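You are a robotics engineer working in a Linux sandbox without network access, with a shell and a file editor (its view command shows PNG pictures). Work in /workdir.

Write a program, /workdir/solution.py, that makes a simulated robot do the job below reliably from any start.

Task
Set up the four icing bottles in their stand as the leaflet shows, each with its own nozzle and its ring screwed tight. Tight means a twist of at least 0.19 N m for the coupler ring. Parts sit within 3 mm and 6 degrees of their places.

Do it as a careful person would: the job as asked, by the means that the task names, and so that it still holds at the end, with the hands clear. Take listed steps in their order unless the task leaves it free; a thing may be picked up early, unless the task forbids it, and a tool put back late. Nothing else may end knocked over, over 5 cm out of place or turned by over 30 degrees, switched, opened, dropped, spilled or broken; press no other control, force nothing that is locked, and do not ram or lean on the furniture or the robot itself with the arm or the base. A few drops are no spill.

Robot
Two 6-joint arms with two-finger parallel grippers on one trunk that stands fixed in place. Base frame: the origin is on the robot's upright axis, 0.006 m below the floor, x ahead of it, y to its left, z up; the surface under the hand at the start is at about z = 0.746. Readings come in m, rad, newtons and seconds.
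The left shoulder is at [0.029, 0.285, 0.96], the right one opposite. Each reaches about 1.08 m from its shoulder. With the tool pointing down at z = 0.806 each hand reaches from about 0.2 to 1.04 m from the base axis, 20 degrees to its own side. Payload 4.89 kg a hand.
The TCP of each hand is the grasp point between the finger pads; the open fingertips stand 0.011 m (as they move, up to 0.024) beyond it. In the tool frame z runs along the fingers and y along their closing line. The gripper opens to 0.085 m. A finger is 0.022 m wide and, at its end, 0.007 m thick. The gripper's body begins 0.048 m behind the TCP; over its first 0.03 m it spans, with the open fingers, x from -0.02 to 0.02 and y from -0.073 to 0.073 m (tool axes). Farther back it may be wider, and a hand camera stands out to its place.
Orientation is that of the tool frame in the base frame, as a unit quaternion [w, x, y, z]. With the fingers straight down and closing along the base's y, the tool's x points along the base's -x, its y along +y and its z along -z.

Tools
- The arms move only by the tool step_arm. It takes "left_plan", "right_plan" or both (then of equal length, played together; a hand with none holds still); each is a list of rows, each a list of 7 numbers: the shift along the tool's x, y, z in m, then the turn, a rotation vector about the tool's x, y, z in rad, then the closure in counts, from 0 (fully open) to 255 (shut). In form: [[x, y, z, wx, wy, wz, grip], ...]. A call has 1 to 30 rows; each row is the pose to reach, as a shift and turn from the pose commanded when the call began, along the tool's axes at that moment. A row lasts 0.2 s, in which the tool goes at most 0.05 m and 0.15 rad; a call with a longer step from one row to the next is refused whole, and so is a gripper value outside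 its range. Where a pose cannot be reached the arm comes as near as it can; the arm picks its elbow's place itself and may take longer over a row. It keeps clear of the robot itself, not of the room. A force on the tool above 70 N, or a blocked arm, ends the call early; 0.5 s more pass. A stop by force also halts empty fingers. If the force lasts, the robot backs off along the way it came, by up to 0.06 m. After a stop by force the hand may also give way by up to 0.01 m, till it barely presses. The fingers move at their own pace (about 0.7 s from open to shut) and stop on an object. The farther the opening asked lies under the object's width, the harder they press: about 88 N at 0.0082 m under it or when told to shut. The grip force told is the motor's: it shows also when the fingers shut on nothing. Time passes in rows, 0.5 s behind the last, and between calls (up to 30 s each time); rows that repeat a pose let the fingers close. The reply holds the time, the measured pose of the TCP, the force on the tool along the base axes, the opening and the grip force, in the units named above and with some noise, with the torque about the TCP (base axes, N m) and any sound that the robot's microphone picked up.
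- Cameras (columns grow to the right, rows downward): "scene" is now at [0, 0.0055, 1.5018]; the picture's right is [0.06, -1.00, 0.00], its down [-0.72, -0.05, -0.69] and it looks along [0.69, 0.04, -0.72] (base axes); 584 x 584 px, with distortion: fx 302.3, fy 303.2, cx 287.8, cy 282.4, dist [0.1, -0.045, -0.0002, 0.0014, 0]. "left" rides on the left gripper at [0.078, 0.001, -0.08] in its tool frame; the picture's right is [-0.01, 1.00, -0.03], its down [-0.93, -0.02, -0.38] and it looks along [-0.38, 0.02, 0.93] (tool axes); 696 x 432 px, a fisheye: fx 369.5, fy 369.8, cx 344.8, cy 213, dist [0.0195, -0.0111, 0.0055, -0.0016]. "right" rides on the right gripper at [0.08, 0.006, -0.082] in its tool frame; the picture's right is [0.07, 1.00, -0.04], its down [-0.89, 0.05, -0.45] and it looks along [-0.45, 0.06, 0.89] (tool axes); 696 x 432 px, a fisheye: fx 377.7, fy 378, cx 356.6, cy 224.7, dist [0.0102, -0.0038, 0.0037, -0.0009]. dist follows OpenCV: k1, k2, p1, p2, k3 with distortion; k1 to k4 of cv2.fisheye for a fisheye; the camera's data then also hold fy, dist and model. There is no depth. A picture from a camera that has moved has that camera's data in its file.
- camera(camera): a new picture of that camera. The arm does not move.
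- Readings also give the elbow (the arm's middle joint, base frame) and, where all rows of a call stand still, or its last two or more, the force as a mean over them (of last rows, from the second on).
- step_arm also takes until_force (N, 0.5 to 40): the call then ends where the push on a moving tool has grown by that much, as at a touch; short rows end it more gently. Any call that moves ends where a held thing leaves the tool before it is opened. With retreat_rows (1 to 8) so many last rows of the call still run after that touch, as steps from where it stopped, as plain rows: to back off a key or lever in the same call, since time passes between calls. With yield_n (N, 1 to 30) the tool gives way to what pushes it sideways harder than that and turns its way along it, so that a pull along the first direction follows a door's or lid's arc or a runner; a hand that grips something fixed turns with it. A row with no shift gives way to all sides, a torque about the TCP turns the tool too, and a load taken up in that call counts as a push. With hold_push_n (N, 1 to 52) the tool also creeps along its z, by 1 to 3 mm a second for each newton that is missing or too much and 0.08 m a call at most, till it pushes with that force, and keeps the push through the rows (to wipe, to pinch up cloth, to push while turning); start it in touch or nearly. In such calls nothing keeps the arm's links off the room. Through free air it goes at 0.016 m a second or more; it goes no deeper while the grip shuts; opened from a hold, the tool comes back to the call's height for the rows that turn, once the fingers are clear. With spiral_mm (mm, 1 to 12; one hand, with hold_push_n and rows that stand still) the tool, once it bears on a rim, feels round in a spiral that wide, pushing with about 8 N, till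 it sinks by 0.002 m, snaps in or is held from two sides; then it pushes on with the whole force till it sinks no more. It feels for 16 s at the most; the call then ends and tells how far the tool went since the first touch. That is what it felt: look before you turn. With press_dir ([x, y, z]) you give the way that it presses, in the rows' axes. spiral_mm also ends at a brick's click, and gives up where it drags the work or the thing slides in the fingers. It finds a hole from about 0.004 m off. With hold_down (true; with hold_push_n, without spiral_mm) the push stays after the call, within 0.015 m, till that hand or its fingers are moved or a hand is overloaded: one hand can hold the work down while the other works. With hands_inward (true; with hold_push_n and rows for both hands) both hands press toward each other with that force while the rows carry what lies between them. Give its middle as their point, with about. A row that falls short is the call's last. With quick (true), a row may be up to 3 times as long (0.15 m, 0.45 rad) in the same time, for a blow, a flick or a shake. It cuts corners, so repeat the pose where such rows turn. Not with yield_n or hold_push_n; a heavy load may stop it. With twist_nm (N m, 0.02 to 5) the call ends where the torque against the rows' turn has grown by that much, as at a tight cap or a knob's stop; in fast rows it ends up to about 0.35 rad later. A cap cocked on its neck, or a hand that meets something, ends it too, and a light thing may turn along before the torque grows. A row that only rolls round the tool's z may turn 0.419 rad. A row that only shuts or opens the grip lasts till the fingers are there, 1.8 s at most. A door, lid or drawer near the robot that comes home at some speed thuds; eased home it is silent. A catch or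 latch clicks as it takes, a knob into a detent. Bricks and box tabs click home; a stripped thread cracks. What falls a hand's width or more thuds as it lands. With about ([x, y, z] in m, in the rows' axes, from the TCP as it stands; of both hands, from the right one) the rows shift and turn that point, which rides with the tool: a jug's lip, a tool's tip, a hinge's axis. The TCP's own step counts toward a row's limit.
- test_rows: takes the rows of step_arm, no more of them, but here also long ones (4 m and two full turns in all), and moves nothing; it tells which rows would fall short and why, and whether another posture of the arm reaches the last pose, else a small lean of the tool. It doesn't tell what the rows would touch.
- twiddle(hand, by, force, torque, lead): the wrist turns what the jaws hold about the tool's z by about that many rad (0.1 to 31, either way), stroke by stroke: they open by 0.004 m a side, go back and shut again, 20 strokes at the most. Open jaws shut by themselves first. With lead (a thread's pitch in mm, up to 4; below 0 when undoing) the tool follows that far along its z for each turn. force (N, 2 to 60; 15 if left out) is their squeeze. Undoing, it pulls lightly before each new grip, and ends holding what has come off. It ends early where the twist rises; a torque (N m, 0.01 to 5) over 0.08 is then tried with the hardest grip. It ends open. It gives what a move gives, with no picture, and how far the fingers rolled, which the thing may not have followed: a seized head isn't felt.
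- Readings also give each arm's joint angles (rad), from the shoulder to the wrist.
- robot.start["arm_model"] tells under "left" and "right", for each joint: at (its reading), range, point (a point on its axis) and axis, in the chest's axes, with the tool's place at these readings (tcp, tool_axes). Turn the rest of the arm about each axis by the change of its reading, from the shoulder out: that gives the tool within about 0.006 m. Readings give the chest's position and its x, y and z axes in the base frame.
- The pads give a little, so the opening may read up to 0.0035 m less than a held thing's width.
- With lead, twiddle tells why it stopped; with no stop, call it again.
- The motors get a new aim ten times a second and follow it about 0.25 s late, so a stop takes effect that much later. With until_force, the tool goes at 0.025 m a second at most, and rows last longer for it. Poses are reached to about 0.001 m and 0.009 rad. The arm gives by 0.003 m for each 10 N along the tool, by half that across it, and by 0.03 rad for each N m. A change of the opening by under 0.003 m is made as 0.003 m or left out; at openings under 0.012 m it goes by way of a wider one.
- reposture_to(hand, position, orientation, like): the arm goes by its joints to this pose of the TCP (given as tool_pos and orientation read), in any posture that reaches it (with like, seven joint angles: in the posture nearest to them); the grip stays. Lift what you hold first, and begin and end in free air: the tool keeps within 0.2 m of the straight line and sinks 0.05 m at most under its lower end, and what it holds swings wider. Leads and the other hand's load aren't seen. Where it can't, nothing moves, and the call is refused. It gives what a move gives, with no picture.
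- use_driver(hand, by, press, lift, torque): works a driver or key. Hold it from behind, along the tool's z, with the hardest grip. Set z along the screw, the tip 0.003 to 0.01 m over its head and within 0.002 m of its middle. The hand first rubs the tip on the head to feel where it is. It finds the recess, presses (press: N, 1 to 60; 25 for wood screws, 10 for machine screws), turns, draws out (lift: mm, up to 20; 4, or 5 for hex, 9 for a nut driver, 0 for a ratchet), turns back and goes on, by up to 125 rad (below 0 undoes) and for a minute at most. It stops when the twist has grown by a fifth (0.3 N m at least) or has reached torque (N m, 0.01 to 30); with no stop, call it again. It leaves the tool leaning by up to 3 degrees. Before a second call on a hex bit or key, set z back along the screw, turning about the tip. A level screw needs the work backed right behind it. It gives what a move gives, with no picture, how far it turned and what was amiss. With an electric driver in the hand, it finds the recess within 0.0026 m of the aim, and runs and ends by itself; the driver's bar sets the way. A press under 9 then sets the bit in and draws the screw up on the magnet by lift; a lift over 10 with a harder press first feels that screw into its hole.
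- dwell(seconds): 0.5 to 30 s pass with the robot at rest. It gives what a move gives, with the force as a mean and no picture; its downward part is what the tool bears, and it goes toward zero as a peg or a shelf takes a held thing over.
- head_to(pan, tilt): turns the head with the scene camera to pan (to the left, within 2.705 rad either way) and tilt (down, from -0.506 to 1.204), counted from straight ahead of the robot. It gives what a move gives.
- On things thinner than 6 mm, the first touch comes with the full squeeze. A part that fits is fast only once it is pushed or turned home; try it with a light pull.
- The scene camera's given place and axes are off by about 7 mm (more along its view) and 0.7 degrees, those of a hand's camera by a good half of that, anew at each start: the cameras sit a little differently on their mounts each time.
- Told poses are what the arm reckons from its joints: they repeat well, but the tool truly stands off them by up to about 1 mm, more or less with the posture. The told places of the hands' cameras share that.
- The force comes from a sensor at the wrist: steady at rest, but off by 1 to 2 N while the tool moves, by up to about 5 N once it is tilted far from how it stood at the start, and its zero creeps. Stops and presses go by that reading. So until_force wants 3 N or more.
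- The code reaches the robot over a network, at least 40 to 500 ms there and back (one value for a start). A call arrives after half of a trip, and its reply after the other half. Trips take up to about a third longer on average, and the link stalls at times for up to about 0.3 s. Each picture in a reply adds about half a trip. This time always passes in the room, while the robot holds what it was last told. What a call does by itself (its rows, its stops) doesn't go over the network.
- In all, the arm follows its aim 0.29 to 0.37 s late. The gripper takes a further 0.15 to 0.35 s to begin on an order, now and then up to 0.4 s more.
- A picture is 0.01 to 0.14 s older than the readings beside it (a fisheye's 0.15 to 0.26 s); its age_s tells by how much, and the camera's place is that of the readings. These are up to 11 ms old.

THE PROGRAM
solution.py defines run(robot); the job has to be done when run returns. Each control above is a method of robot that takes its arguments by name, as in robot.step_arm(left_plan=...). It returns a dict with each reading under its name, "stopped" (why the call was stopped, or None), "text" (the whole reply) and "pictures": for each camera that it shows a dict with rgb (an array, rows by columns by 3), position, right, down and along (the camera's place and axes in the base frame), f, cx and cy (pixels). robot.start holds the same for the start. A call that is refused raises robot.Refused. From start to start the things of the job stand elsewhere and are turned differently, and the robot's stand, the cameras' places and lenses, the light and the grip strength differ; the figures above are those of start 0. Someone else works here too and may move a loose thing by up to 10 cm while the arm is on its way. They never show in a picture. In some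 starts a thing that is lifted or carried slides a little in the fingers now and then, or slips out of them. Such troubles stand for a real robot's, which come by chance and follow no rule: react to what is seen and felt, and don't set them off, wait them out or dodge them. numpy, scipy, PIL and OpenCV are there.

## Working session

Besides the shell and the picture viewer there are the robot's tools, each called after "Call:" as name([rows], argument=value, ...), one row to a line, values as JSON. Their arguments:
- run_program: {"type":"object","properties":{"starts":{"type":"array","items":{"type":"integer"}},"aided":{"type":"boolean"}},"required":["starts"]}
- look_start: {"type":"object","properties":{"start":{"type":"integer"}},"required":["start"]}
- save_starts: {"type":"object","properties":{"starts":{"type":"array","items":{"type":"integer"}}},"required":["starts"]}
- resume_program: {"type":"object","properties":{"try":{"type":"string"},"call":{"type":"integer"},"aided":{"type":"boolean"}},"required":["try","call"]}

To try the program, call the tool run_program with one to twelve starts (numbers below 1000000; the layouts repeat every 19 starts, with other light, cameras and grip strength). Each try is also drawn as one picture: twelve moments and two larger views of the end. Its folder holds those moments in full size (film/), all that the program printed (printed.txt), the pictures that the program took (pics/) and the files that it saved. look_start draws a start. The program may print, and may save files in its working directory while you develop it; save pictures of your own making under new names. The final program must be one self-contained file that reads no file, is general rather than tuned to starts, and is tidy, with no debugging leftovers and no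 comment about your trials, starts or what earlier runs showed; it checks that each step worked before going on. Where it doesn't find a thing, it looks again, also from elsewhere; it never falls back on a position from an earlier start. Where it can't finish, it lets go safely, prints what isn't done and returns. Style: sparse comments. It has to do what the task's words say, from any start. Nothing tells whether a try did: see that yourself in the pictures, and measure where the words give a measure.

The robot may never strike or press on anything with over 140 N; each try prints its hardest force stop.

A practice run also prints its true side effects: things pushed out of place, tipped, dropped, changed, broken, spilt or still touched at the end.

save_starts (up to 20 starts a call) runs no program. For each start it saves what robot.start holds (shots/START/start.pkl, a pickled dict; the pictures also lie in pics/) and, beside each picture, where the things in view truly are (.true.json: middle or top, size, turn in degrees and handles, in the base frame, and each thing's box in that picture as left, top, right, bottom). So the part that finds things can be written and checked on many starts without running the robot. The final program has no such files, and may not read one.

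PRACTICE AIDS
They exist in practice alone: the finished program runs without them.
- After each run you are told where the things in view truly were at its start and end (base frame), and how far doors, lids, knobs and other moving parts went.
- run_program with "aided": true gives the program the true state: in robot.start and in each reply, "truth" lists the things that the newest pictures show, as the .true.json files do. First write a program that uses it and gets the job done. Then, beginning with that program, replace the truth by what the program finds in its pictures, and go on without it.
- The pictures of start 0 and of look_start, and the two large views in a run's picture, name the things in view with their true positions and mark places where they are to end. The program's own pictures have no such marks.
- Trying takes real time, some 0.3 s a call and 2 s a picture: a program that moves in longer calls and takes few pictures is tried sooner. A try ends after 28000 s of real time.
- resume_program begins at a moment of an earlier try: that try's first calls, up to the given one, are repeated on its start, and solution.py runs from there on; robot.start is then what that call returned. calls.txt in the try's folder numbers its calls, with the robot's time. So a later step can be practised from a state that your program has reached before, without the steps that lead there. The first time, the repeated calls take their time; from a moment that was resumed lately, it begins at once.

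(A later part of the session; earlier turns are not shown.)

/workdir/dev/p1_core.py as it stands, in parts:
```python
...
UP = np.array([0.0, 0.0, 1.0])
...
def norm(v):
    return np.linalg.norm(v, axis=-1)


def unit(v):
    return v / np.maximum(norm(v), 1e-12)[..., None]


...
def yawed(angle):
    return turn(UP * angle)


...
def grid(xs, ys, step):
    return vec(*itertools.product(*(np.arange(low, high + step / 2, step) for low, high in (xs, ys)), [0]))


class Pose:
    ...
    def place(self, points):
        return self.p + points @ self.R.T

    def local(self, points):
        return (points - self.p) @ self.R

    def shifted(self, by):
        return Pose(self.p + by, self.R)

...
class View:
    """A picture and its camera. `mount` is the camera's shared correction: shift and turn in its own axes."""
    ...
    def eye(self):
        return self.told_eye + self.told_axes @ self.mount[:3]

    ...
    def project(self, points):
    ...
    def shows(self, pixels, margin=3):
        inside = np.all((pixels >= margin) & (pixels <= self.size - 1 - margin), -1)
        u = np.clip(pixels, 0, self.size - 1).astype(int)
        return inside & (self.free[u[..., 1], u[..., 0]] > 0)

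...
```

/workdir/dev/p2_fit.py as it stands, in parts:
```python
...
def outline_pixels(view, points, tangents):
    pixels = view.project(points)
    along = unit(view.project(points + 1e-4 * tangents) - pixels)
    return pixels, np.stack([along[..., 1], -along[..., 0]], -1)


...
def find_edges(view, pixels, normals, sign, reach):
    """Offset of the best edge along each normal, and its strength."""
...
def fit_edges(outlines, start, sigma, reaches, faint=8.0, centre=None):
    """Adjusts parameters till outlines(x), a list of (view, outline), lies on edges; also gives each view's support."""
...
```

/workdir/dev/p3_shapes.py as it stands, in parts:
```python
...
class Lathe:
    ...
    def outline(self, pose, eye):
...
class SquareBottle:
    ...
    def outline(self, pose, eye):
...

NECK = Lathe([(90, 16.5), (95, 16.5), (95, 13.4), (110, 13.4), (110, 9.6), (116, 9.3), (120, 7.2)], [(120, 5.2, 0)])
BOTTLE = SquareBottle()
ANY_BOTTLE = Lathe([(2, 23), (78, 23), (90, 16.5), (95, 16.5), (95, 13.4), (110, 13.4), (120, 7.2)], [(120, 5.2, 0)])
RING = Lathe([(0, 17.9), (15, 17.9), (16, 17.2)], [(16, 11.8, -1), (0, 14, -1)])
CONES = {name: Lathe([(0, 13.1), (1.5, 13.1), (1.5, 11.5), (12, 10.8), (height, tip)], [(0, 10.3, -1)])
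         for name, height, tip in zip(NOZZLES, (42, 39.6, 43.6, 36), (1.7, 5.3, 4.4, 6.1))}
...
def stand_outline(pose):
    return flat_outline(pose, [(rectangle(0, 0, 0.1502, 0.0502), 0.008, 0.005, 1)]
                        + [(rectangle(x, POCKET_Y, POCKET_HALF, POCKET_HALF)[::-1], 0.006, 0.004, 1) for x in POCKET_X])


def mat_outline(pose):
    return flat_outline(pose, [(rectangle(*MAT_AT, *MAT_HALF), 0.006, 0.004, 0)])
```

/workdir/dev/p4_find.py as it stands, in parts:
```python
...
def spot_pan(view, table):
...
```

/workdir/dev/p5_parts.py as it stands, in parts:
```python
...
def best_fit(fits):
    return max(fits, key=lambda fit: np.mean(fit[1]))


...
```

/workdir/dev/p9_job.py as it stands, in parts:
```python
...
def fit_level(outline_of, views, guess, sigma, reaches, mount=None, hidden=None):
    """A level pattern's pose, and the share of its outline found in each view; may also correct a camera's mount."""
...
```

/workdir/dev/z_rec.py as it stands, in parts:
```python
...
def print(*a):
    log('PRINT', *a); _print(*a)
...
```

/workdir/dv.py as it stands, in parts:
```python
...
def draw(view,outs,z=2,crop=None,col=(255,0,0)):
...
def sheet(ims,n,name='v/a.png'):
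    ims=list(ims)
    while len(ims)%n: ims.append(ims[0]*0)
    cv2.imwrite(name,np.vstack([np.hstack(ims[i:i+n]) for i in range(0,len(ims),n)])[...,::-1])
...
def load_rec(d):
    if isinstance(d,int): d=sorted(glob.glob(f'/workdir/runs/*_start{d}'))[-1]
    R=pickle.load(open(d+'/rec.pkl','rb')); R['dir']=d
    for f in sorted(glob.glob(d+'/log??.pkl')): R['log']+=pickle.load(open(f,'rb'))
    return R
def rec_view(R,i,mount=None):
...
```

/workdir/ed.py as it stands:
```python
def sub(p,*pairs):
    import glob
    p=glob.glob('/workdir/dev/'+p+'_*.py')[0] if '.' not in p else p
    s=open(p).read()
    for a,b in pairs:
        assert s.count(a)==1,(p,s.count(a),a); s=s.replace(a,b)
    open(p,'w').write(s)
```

```bash
cd /workdir && cat >> dv.py <<'E'
_RECS={}
def cases_of(*dirs):
    out=[]
    for d in dirs:
        _RECS[d]=load_rec(d)
        for c in pickle.load(open(d+'/cases.pkl','rb')):
            c['name']=c['shape']; c['shape']=eval(c['shape']); c['guess']=Pose(*c['guess']); c['fit']=Pose(*c['fit']); out.append(c)
    return out
def case_view(c): return rec_view(_RECS[c['dir']],c['call']-1)
def case_truth(c):
    key='bottle' if c['name'][:4] in ('BOTT','NECK') else 'ring' if c['name']=='RING' else 'nozzle'
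    h={'NECK':.06,'CAPP':(c['shape'].height+.11)/2}.get(c['name'][:4],c['shape'].height/2)
    t=min([t for t in c['truth'] if t['name'].endswith(key)],key=lambda t:norm(c['guess'].place(h*UP)-t['centre']))
    return t,h
E
cat > t8.py <<'E'
from dv import *
C=cases_of('runs/011_start13','runs/011_start2')
ims=[]
for c in C:
    if c['where']=='carry' or c['outer']=='insert':
        t,h=case_truth(c)
        print(c['dir'][-2:],c['call'],c['name'],'guess err',((c['guess'].place(h*UP)-t['centre'])*1e3).round(1),'fit err',((c['fit'].place(h*UP)-t['centre'])*1e3).round(1),'tilt %.0f %.0f true %d sup %.2f'%(np.degrees(c['guess'].tilt),np.degrees(c['fit'].tilt),t['tilt'],c['support']))
for a,b in zip(C,C[1:]):
    if a['where']=='carry' and 'CONE' in a['name']:
        v=case_view(a); ims.append(draw(v,[x['shape'].outline(x['fit'],v.eye) for x in (a,b)],2,((a['fit'].p*3+b['fit'].place(.1*UP))/4,100)))
sheet(ims,4)
E
python3 t8.py
```

```text
13 63 BOTTLE guess err [-0.3 -0.3  0.1] fit err [ 0.5 -0.4 -0.4] tilt 0 1 true 1 sup 0.83
13 69 BOTTLE guess err [ 0.4 -0.2  0.3] fit err [-0.  -0.7  0.3] tilt 0 0 true 0 sup 0.86
13 79 BOTTLE guess err [-0.1 -0.8 -0.9] fit err [ 0.3 -0.7 -0.6] tilt 0 0 true 0 sup 0.73
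13 85 BOTTLE guess err [0.4 0.6 0.3] fit err [-0.9 -0.3  0.2] tilt 0 1 true 0 sup 0.82
13 110 BOTTLE guess err [-0.5  0.2 -0.2] fit err [ 0.7 -0.1 -0.4] tilt 0 1 true 0 sup 0.83
13 116 BOTTLE guess err [ 0.4 -0.8  0.3] fit err [-0.  -0.1  0.3] tilt 0 0 true 0 sup 0.84
13 125 BOTTLE guess err [ 0.6 -0.8  0.4] fit err [ 1.3 -1.1 -0.7] tilt 0 0 true 0 sup 0.77
13 131 BOTTLE guess err [ 1.2 -1.5  0.2] fit err [ 0.3 -1.1  0.2] tilt 0 0 true 0 sup 0.88
13 142 CONES["silver"] guess err [0.5 1.3 0.4] fit err [3.7 3.8 2.2] tilt 12 20 true 17 sup 0.71
13 142 NECK guess err [ 0.4 -1.5  0.2] fit err [-0.1  0.2  0.3] tilt 0 0 true 0 sup 0.62
13 149 CONES["silver"] guess err [-0.4  0.1  0.4] fit err [-1.4 -1.1  0.3] tilt 0 5 true 0 sup 0.88
13 166 CONES["gold"] guess err [ 0.8  0.8 -0.6] fit err [ 0.8  1.  -0.6] tilt 0 2 true 1 sup 0.58
13 166 NECK guess err [ 0.3 -0.5  0.2] fit err [-0.1  0.5  0.3] tilt 0 0 true 0 sup 0.80
13 172 CONES["gold"] guess err [0.8 0.6 0.1] fit err [1.  0.4 0.1] tilt 0 0 true 0 sup 0.89
13 181 CONES["black"] guess err [ 0.2 -0.2 -2.2] fit err [ 0.3  0.1 -2.1] tilt 0 4 true 0 sup 0.76
13 181 NECK guess err [ 0.3 -1.5  0.2] fit err [0.5 1.  0.3] tilt 0 0 true 0 sup 0.80
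13 187 CONES["black"] guess err [ 0.3 -0.6  0.1] fit err [-1.3 -0.9  0. ] tilt 0 4 true 0 sup 0.84
13 196 CONES["red"] guess err [ 0.8 -0.  -0.5] fit err [-0.5  0.1  1.5] tilt 102 101 true 103 sup 0.79
13 218 CONES["red"] guess err [0.3 0.1 1.7] fit err [0.4 0.2 1. ] tilt 12 12 true 13 sup 0.76
13 218 NECK guess err [ 1.2 -1.5  0.2] fit err [0.7 1.1 0.3] tilt 0 0 true 0 sup 0.49
13 224 CONES["red"] guess err [-1.5 -0.2  0.3] fit err [-1.6 -0.8  0.3] tilt 0 4 true 0 sup 0.77
13 233 RING guess err [1.  0.6 0.2] fit err [0.2 0.7 0.2] tilt 0 0 true 0 sup 0.96
13 233 CAPPED["silver"] guess err [-0.1  0.2  0.3] fit err [0.1 0.6 0.3] tilt 0 0 true 0 sup 0.71
13 239 RING guess err [-0.6  0.4 -0.7] fit err [-0.1  0.6 -0.6] tilt 0 0 true 0 sup 0.94
13 259 RING guess err [-0.5  0.7  0.3] fit err [-0.6  0.9  0.3] tilt 0 0 true 0 sup 1.00
13 259 CAPPED["gold"] guess err [0.8 0.6 0.1] fit err [0.7 0.3 0. ] tilt 0 0 true 0 sup 0.80
13 265 RING guess err [ 0.2 -0.3 -0.7] fit err [ 0.5 -0.3 -0.7] tilt 0 1 true 0 sup 0.97
13 285 RING guess err [0.1 0.4 0.7] fit err [-0.5  0.1  0.6] tilt 0 1 true 1 sup 0.91
13 285 CAPPED["black"] guess err [ 0.3 -0.6  0.1] fit err [ 0.1 -0.3  0.1] tilt 0 0 true 0 sup 0.84
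13 291 RING guess err [-0.4  0.4 -0.7] fit err [-0.2  0.5 -0.7] tilt 0 1 true 0 sup 0.92
13 312 RING guess err [-0.1  0.4 -4. ] fit err [0.1 0.7 0.1] tilt 0 0 true 1 sup 0.86
13 312 CAPPED["red"] guess err [-1.5 -0.2  0.3] fit err [ 0.8 -0.6  0.3] tilt 0 0 true 0 sup 0.76
13 319 RING guess err [-0.1 -1.  -0.7] fit err [-0.  -0.1 -0.7] tilt 0 1 true 0 sup 0.83
t2 59 BOTTLE guess err [ 0.2 -0.4  0.3] fit err [ 1.2 -1.1 -0.7] tilt 0 1 true 0 sup 0.53
t2 65 BOTTLE guess err [-0.4  0.3  0.4] fit err [0.2 0.6 0.4] tilt 0 0 true 0 sup 0.75
t2 74 BOTTLE guess err [-0.4  0.   0.9] fit err [ 0.2 -0.8  1.1] tilt 0 1 true 1 sup 0.49
t2 80 BOTTLE guess err [1.  0.1 0.4] fit err [0.9 0.9 0.3] tilt 0 0 true 0 sup 0.80
t2 89 BOTTLE guess err [-0.   0.6  1.4] fit err [ 1.4 -0.   0.2] tilt 0 1 true 1 sup 0.67
t2 95 BOTTLE guess err [ 1.  -1.   0.4] fit err [ 0.  -0.3  0.3] tilt 0 0 true 0 sup 0.85
t2 104 BOTTLE guess err [ 0.3 -0.2  0.2] fit err [ 1.6 -1.6 -1.3] tilt 0 1 true 0 sup 0.77
t2 110 BOTTLE guess err [ 0.1 -1.6  0.3] fit err [ 0.2 -0.3  0.2] tilt 0 0 true 0 sup 0.84
t2 122 CONES["silver"] guess err [-0.1 -0.5  0.2] fit err [-0.3  0.1  0.1] tilt 12 12 true 13 sup 0.85
t2 122 NECK guess err [ 0.9 -0.1  0.3] fit err [-0.3  0.4  0.3] tilt 0 0 true 0 sup 0.55
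t2 128 CONES["silver"] guess err [0.3 0.6 0.2] fit err [-0.2  0.3  0.2] tilt 0 1 true 0 sup 0.89
t2 138 CONES["gold"] guess err [0.2 0.2 1.1] fit err [-0.6  0.3  0.6] tilt 0 1 true 1 sup 0.81
t2 138 NECK guess err [1.7 0.1 0.3] fit err [0.1 0.9 0.2] tilt 0 0 true 0 sup 0.57
t2 144 CONES["gold"] guess err [-2.2  0.6  0.1] fit err [-1.   0.6  0.1] tilt 0 1 true 0 sup 0.90
t2 154 CONES["black"] guess err [-0.3  0.1 -0.4] fit err [0.4 1.  0.3] tilt 0 3 true 3 sup 0.73
t2 154 NECK guess err [ 1.4 -0.8  0.3] fit err [-0.7  0.6  0.2] tilt 0 0 true 0 sup 0.59
t2 160 CONES["black"] guess err [-0.7  0.2  0. ] fit err [-0.1  0.3  0. ] tilt 0 1 true 0 sup 0.95
t2 169 CONES["red"] guess err [ 0.3  0.  -0.1] fit err [ 0.1 -0.1 -0.3] tilt 0 2 true 0 sup 0.73
t2 169 NECK guess err [ 0.1 -1.6  0.3] fit err [-0.6  0.2  0.2] tilt 0 0 true 0 sup 0.80
t2 175 CONES["red"] guess err [-0.5 -0.2  0.2] fit err [-0.2  0.1  0.2] tilt 0 2 true 0 sup 0.82
t2 184 RING guess err [-0.9  0.1 -0.3] fit err [-1.5 -0.1 -0.1] tilt 0 1 true 1 sup 0.72
t2 184 CAPPED["silver"] guess err [0.3 0.6 0.2] fit err [-0.1 -0.2  0.2] tilt 0 0 true 0 sup 0.78
t2 190 RING guess err [-0.6 -0.3  0.2] fit err [-1.1  0.3  0.3] tilt 0 1 true 0 sup 0.88
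t2 209 RING guess err [ 0.4 -0.5  0.4] fit err [ 0.3 -0.   0.3] tilt 0 0 true 0 sup 0.91
t2 209 CAPPED["gold"] guess err [-2.2  0.6  0.1] fit err [-0.4  0.4  0.1] tilt 0 0 true 0 sup 0.80
t2 215 RING guess err [-0.3  0.5  0.3] fit err [-0.1  0.4  0.3] tilt 0 1 true 0 sup 0.96
t2 235 RING guess err [-0.4 -0.4 -0.5] fit err [-0.4 -0.6 -0.7] tilt 0 5 true 8 sup 0.66
t2 235 CAPPED["black"] guess err [-0.7  0.2  0. ] fit err [-0.2 -0.   0. ] tilt 0 0 true 0 sup 0.86
t2 242 RING guess err [-0.2 -0.   0.2] fit err [0.  0.3 0.3] tilt 0 2 true 0 sup 0.89
t2 262 RING guess err [-1.1  0.2  0.4] fit err [-1.7  0.7  1.4] tilt 0 1 true 1 sup 0.88
t2 262 CAPPED["red"] guess err [-0.5 -0.2  0.2] fit err [0.  0.3 0.2] tilt 0 0 true 0 sup 0.82
t2 268 RING guess err [-0.3  0.4  0.3] fit err [-0.   0.3  0.3] tilt 0 1 true 0 sup 0.85
```

View /workdir/v/a.png

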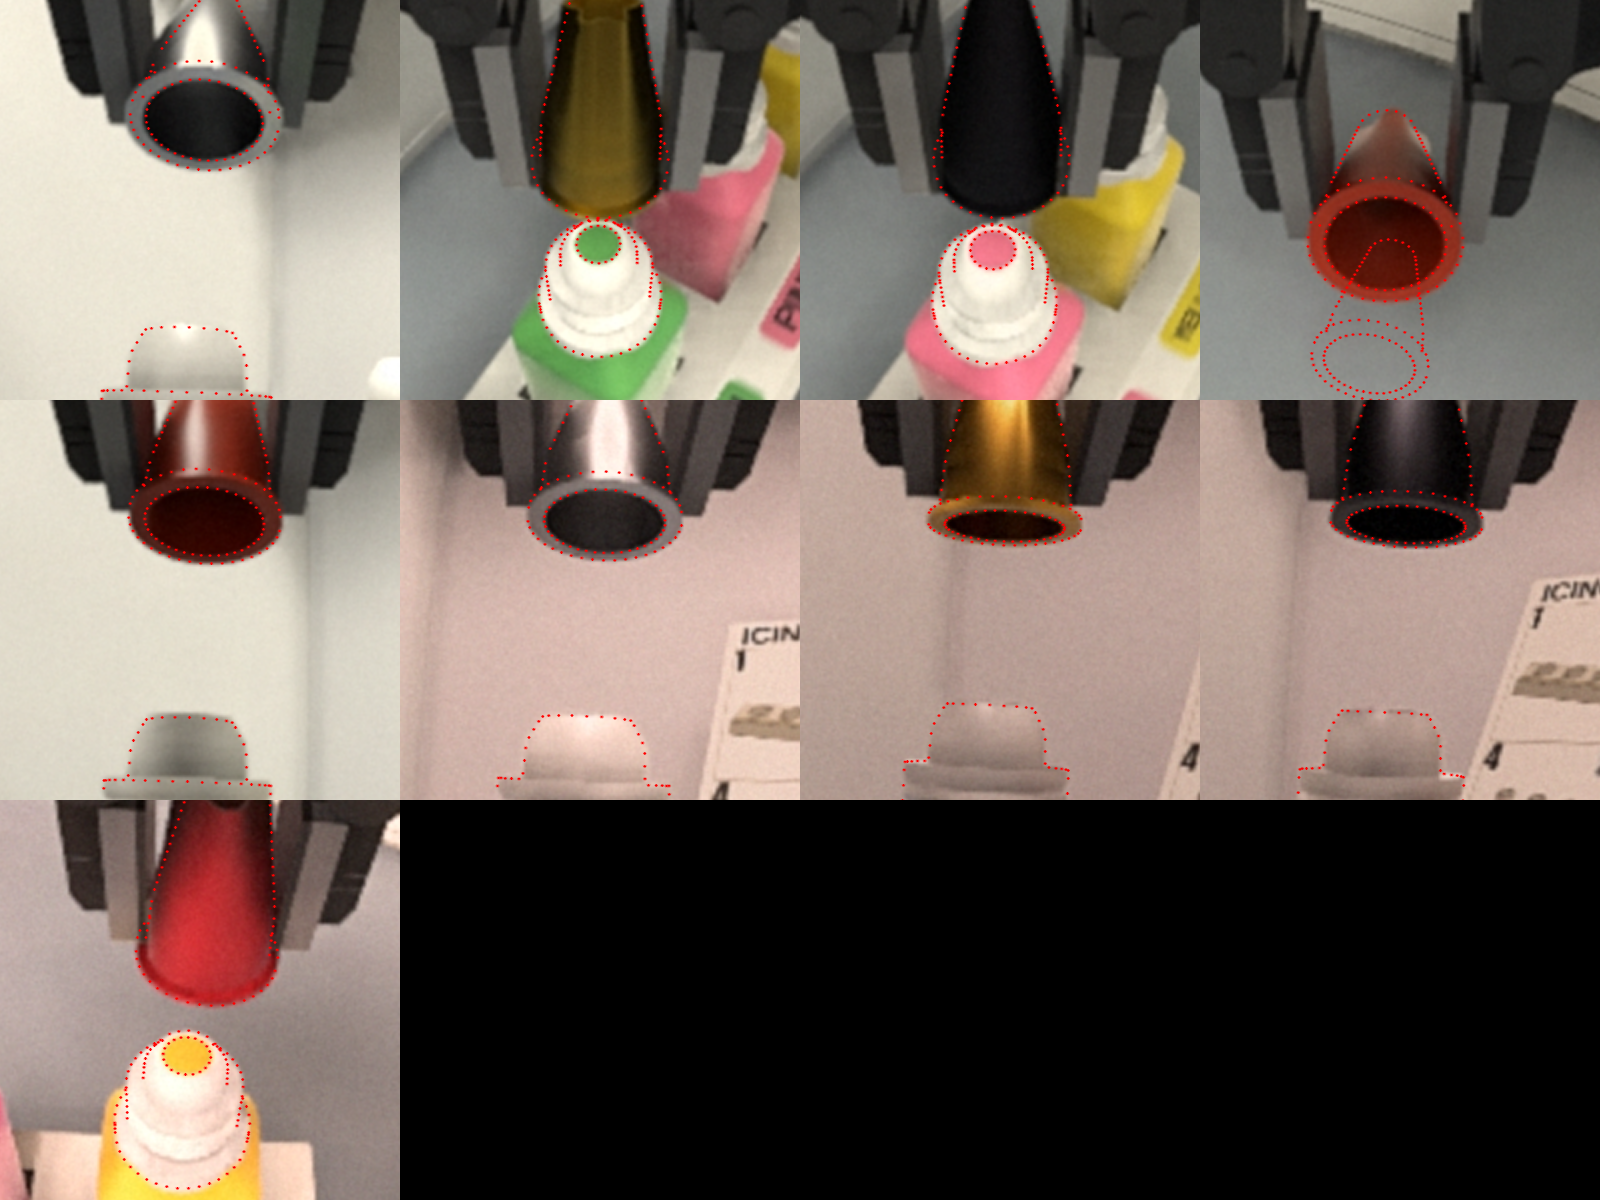

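```bash
cd /workdir && cat > t8.py <<'E'
from dv import *
from collections import defaultdict
C=cases_of('runs/011_start13','runs/011_start2','runs/011_start0')
res=defaultdict(list)
for c in C:
    v=case_view(c); t,h=case_truth(c); P=c['fit']; sh=c['shape']
    los=unit(P.place(h*UP)-v.eye); P=P.shifted(los*(los@(t['centre']-P.place(h*UP))))
    pts,tan,sign,used=sh.outline(P,v.eye); px,n=outline_pixels(v,pts,tan); off,st=find_edges(v,px,n,sign,2.5)
    q=P.local(pts); r=np.hypot(q[:,0],q[:,1]); rad=unit(q*(1,1,0))@P.R.T
    dr=((v.project(pts+1e-3*rad)-px)*n).sum(1); dz=((v.project(pts+1e-3*P.axis)-px)*n).sum(1)
    circ=np.abs(tan@P.axis)<.01
    for i in np.flatnonzero(used&v.shows(px)&(st>6)):
        z=q[i,2]*1e3; nm=c['name']
        if nm[:4]=='CAPP' and z>111: nm='CONES'+nm[6:]; z-=110
        elif nm[:4] in('CAPP','BOTT','NECK'): nm='B'
        if nm[:4]=='CONE' and z<12.1: nm='CONE'
        key=(nm,'c',round(z,1),round(r[i]*1e3,1) if r[i]<.02 else 21) if circ[i] else (nm,'s',int(z//(8 if nm!='B' else 5 if z>80 else 40)*(8 if nm!='B' else 5 if z>80 else 40)),0)
        res[key].append((dr[i],dz[i],off[i]))
for k in sorted(res):
    A=np.array(res[k]); J=A[:,:2]*(1,k[1]=='c'); x=np.zeros(2)
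    for _ in range(10):
        w=1/(1+((A[:,2]-J@x)/.8)**2); x=np.linalg.solve((J.T*w)@J+np.eye(2),(J.T*w)@A[:,2])
    print(k[:2],float(k[2]),float(k[3]),len(A),'dr %.2f dz %.2f'%tuple(x),'in %.2f'%(np.abs(A[:,2]-J@x)<1).mean())
E
python3 t8.py
```

```text
('B', 'c') 2.0 21.0 291 dr -0.16 dz 0.17 in 0.84
('B', 'c') 78.0 21.0 556 dr -0.15 dz 0.46 in 0.96
('B', 'c') 90.0 16.5 1587 dr 0.06 dz -0.14 in 0.69
('B', 'c') 95.0 16.5 826 dr -0.00 dz -0.21 in 0.72
('B', 'c') 110.0 13.4 843 dr -0.16 dz 0.12 in 0.80
('B', 'c') 116.0 9.3 315 dr 0.08 dz 0.18 in 0.66
('B', 'c') 120.0 5.2 718 dr 0.18 dz 0.22 in 0.94
('B', 'c') 120.0 7.2 224 dr -0.00 dz -0.01 in 0.83
('B', 's') 0.0 0.0 492 dr 0.04 dz 0.00 in 0.85
('B', 's') 40.0 0.0 433 dr 0.04 dz 0.00 in 0.79
('B', 's') 90.0 0.0 565 dr 0.08 dz 0.00 in 0.77
('B', 's') 95.0 0.0 296 dr -0.11 dz 0.00 in 0.60
('B', 's') 100.0 0.0 265 dr -0.06 dz 0.00 in 0.65
('B', 's') 105.0 0.0 233 dr -0.09 dz 0.00 in 0.67
('B', 's') 110.0 0.0 231 dr -0.02 dz 0.00 in 0.70
('B', 's') 115.0 0.0 232 dr -0.01 dz 0.00 in 0.78
('CONE', 'c') -0.0 10.3 296 dr -0.07 dz 0.00 in 0.82
('CONE', 'c') -0.0 13.1 609 dr 0.03 dz 0.07 in 0.85
('CONE', 'c') 1.5 13.1 745 dr -0.10 dz -0.02 in 0.69
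('CONE', 's') 0.0 0.0 536 dr 0.14 dz 0.00 in 0.60
('CONE', 's') 8.0 0.0 283 dr 0.19 dz 0.00 in 0.63
('CONES["black"]', 'c') 43.6 4.4 131 dr -0.05 dz -0.03 in 0.60
('CONES["black"]', 's') 8.0 0.0 63 dr 0.04 dz 0.00 in 0.79
('CONES["black"]', 's') 16.0 0.0 95 dr 0.03 dz 0.00 in 0.82
('CONES["black"]', 's') 24.0 0.0 141 dr -0.12 dz 0.00 in 0.87
('CONES["black"]', 's') 32.0 0.0 106 dr -0.21 dz 0.00 in 0.78
('CONES["black"]', 's') 40.0 0.0 65 dr -0.29 dz 0.00 in 0.77
('CONES["gold"]', 'c') 39.6 5.3 162 dr -0.55 dz 0.47 in 0.54
('CONES["gold"]', 's') 8.0 0.0 71 dr 0.02 dz 0.00 in 0.85
('CONES["gold"]', 's') 16.0 0.0 142 dr 0.02 dz 0.00 in 0.77
('CONES["gold"]', 's') 24.0 0.0 154 dr 0.09 dz 0.00 in 0.91
('CONES["gold"]', 's') 32.0 0.0 152 dr 0.22 dz 0.00 in 0.82
('CONES["red"]', 'c') 36.0 6.1 159 dr 0.17 dz -0.10 in 0.51
('CONES["red"]', 's') 8.0 0.0 76 dr -0.00 dz 0.00 in 0.84
('CONES["red"]', 's') 16.0 0.0 193 dr 0.10 dz 0.00 in 0.84
('CONES["red"]', 's') 24.0 0.0 190 dr 0.22 dz 0.00 in 0.75
('CONES["red"]', 's') 32.0 0.0 75 dr 0.28 dz 0.00 in 0.52
('CONES["silver"]', 'c') 42.0 1.7 122 dr 0.00 dz -0.14 in 0.86
('CONES["silver"]', 's') 8.0 0.0 67 dr 0.21 dz 0.00 in 0.91
('CONES["silver"]', 's') 16.0 0.0 147 dr 0.15 dz 0.00 in 0.74
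('CONES["silver"]', 's') 24.0 0.0 108 dr 0.13 dz 0.00 in 0.81
('CONES["silver"]', 's') 32.0 0.0 126 dr 0.13 dz 0.00 in 0.82
('CONES["silver"]', 's') 40.0 0.0 35 dr -0.04 dz 0.00 in 0.83
('RING', 'c') 0.0 17.9 649 dr 0.08 dz 0.23 in 0.84
('RING', 'c') 15.0 17.9 732 dr 0.01 dz -0.11 in 0.81
('RING', 'c') 16.0 11.8 1617 dr 0.05 dz 0.10 in 0.94
('RING', 'c') 16.0 17.2 152 dr 0.04 dz -0.29 in 0.97
('RING', 's') 0.0 0.0 207 dr 0.24 dz 0.00 in 0.89
('RING', 's') 8.0 0.0 202 dr 0.26 dz 0.00 in 0.91
```

```bash
cd /workdir && python3 - <<'E'
from ed import sub
s=open('dev/p3_shapes.py').read()
s=s.replace("(1.5, 11.5), (12, 10.8)","(1.5, 11.6), (12, 10.95)").replace("13.4)","13.3)").replace("(120, 5.2, 0)","(120, 5.4, 0)").replace("(0, 17.9), (15, 17.9)","(0, 18), (15, 18)").replace("(0, 10.3, -1)","(0, 10.2, -1)")
open('dev/p3_shapes.py','w').write(s)
E
cat > t8.py <<'E'
from dv import *
R=load_rec('runs/011_start3')
V=[rec_view(R,i) for i in range(12,30) if R['log'][i][0]=='camera']
sc=View(R['start']['pictures']['scene'],np.zeros(6)); stand=Pose([0.5009,0.0849,0.7883],yawed(np.radians(87.045)))
def outlines(x):
    sc.mount[:] = x
    return [(sc, stand_outline(stand))]
p0=spot_pan(sc,.742); print(p0.p,np.degrees(p0.yaw))
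print(fit_edges(outlines, np.zeros(6), [0.006, 0.006, 0.01] + [0.012] * 3, (10, 8, 6, 4, 3, 2, 2)))
pan=spot_pan(sc,.7483); print(pan.p,np.degrees(pan.yaw))
f=best_fit(fit_level(mat_outline,V,pan.shifted(by),(0.02,0.02,0.0001,0.1),(8,6,4,3,2)) for by in grid((-.016,.016),(-.016,.016),.008)); print(f[0].p,np.degrees(f[0].yaw),f[1])
v=rec_view(R,64)
sheet([draw(v,[mat_outline(f[0])],1) for v in V[:3]]+[draw(v,[],1)],2)
E
python3 t8.py
```

```text
[ 0.653  -0.2364  0.756 ] -100.0
(array([ 0.0022, -0.0017, -0.0276, -0.0003,  0.0026,  0.0076]), array([[130, 230]]))
[ 0.6469 -0.2475  0.7623] -100.0
[ 0.6612 -0.251   0.7621] -99.91913428329127 [0.4938 0.6324 0.4884 0.625  0.7721 0.5354 0.5338 0.5447 0.3206]
```

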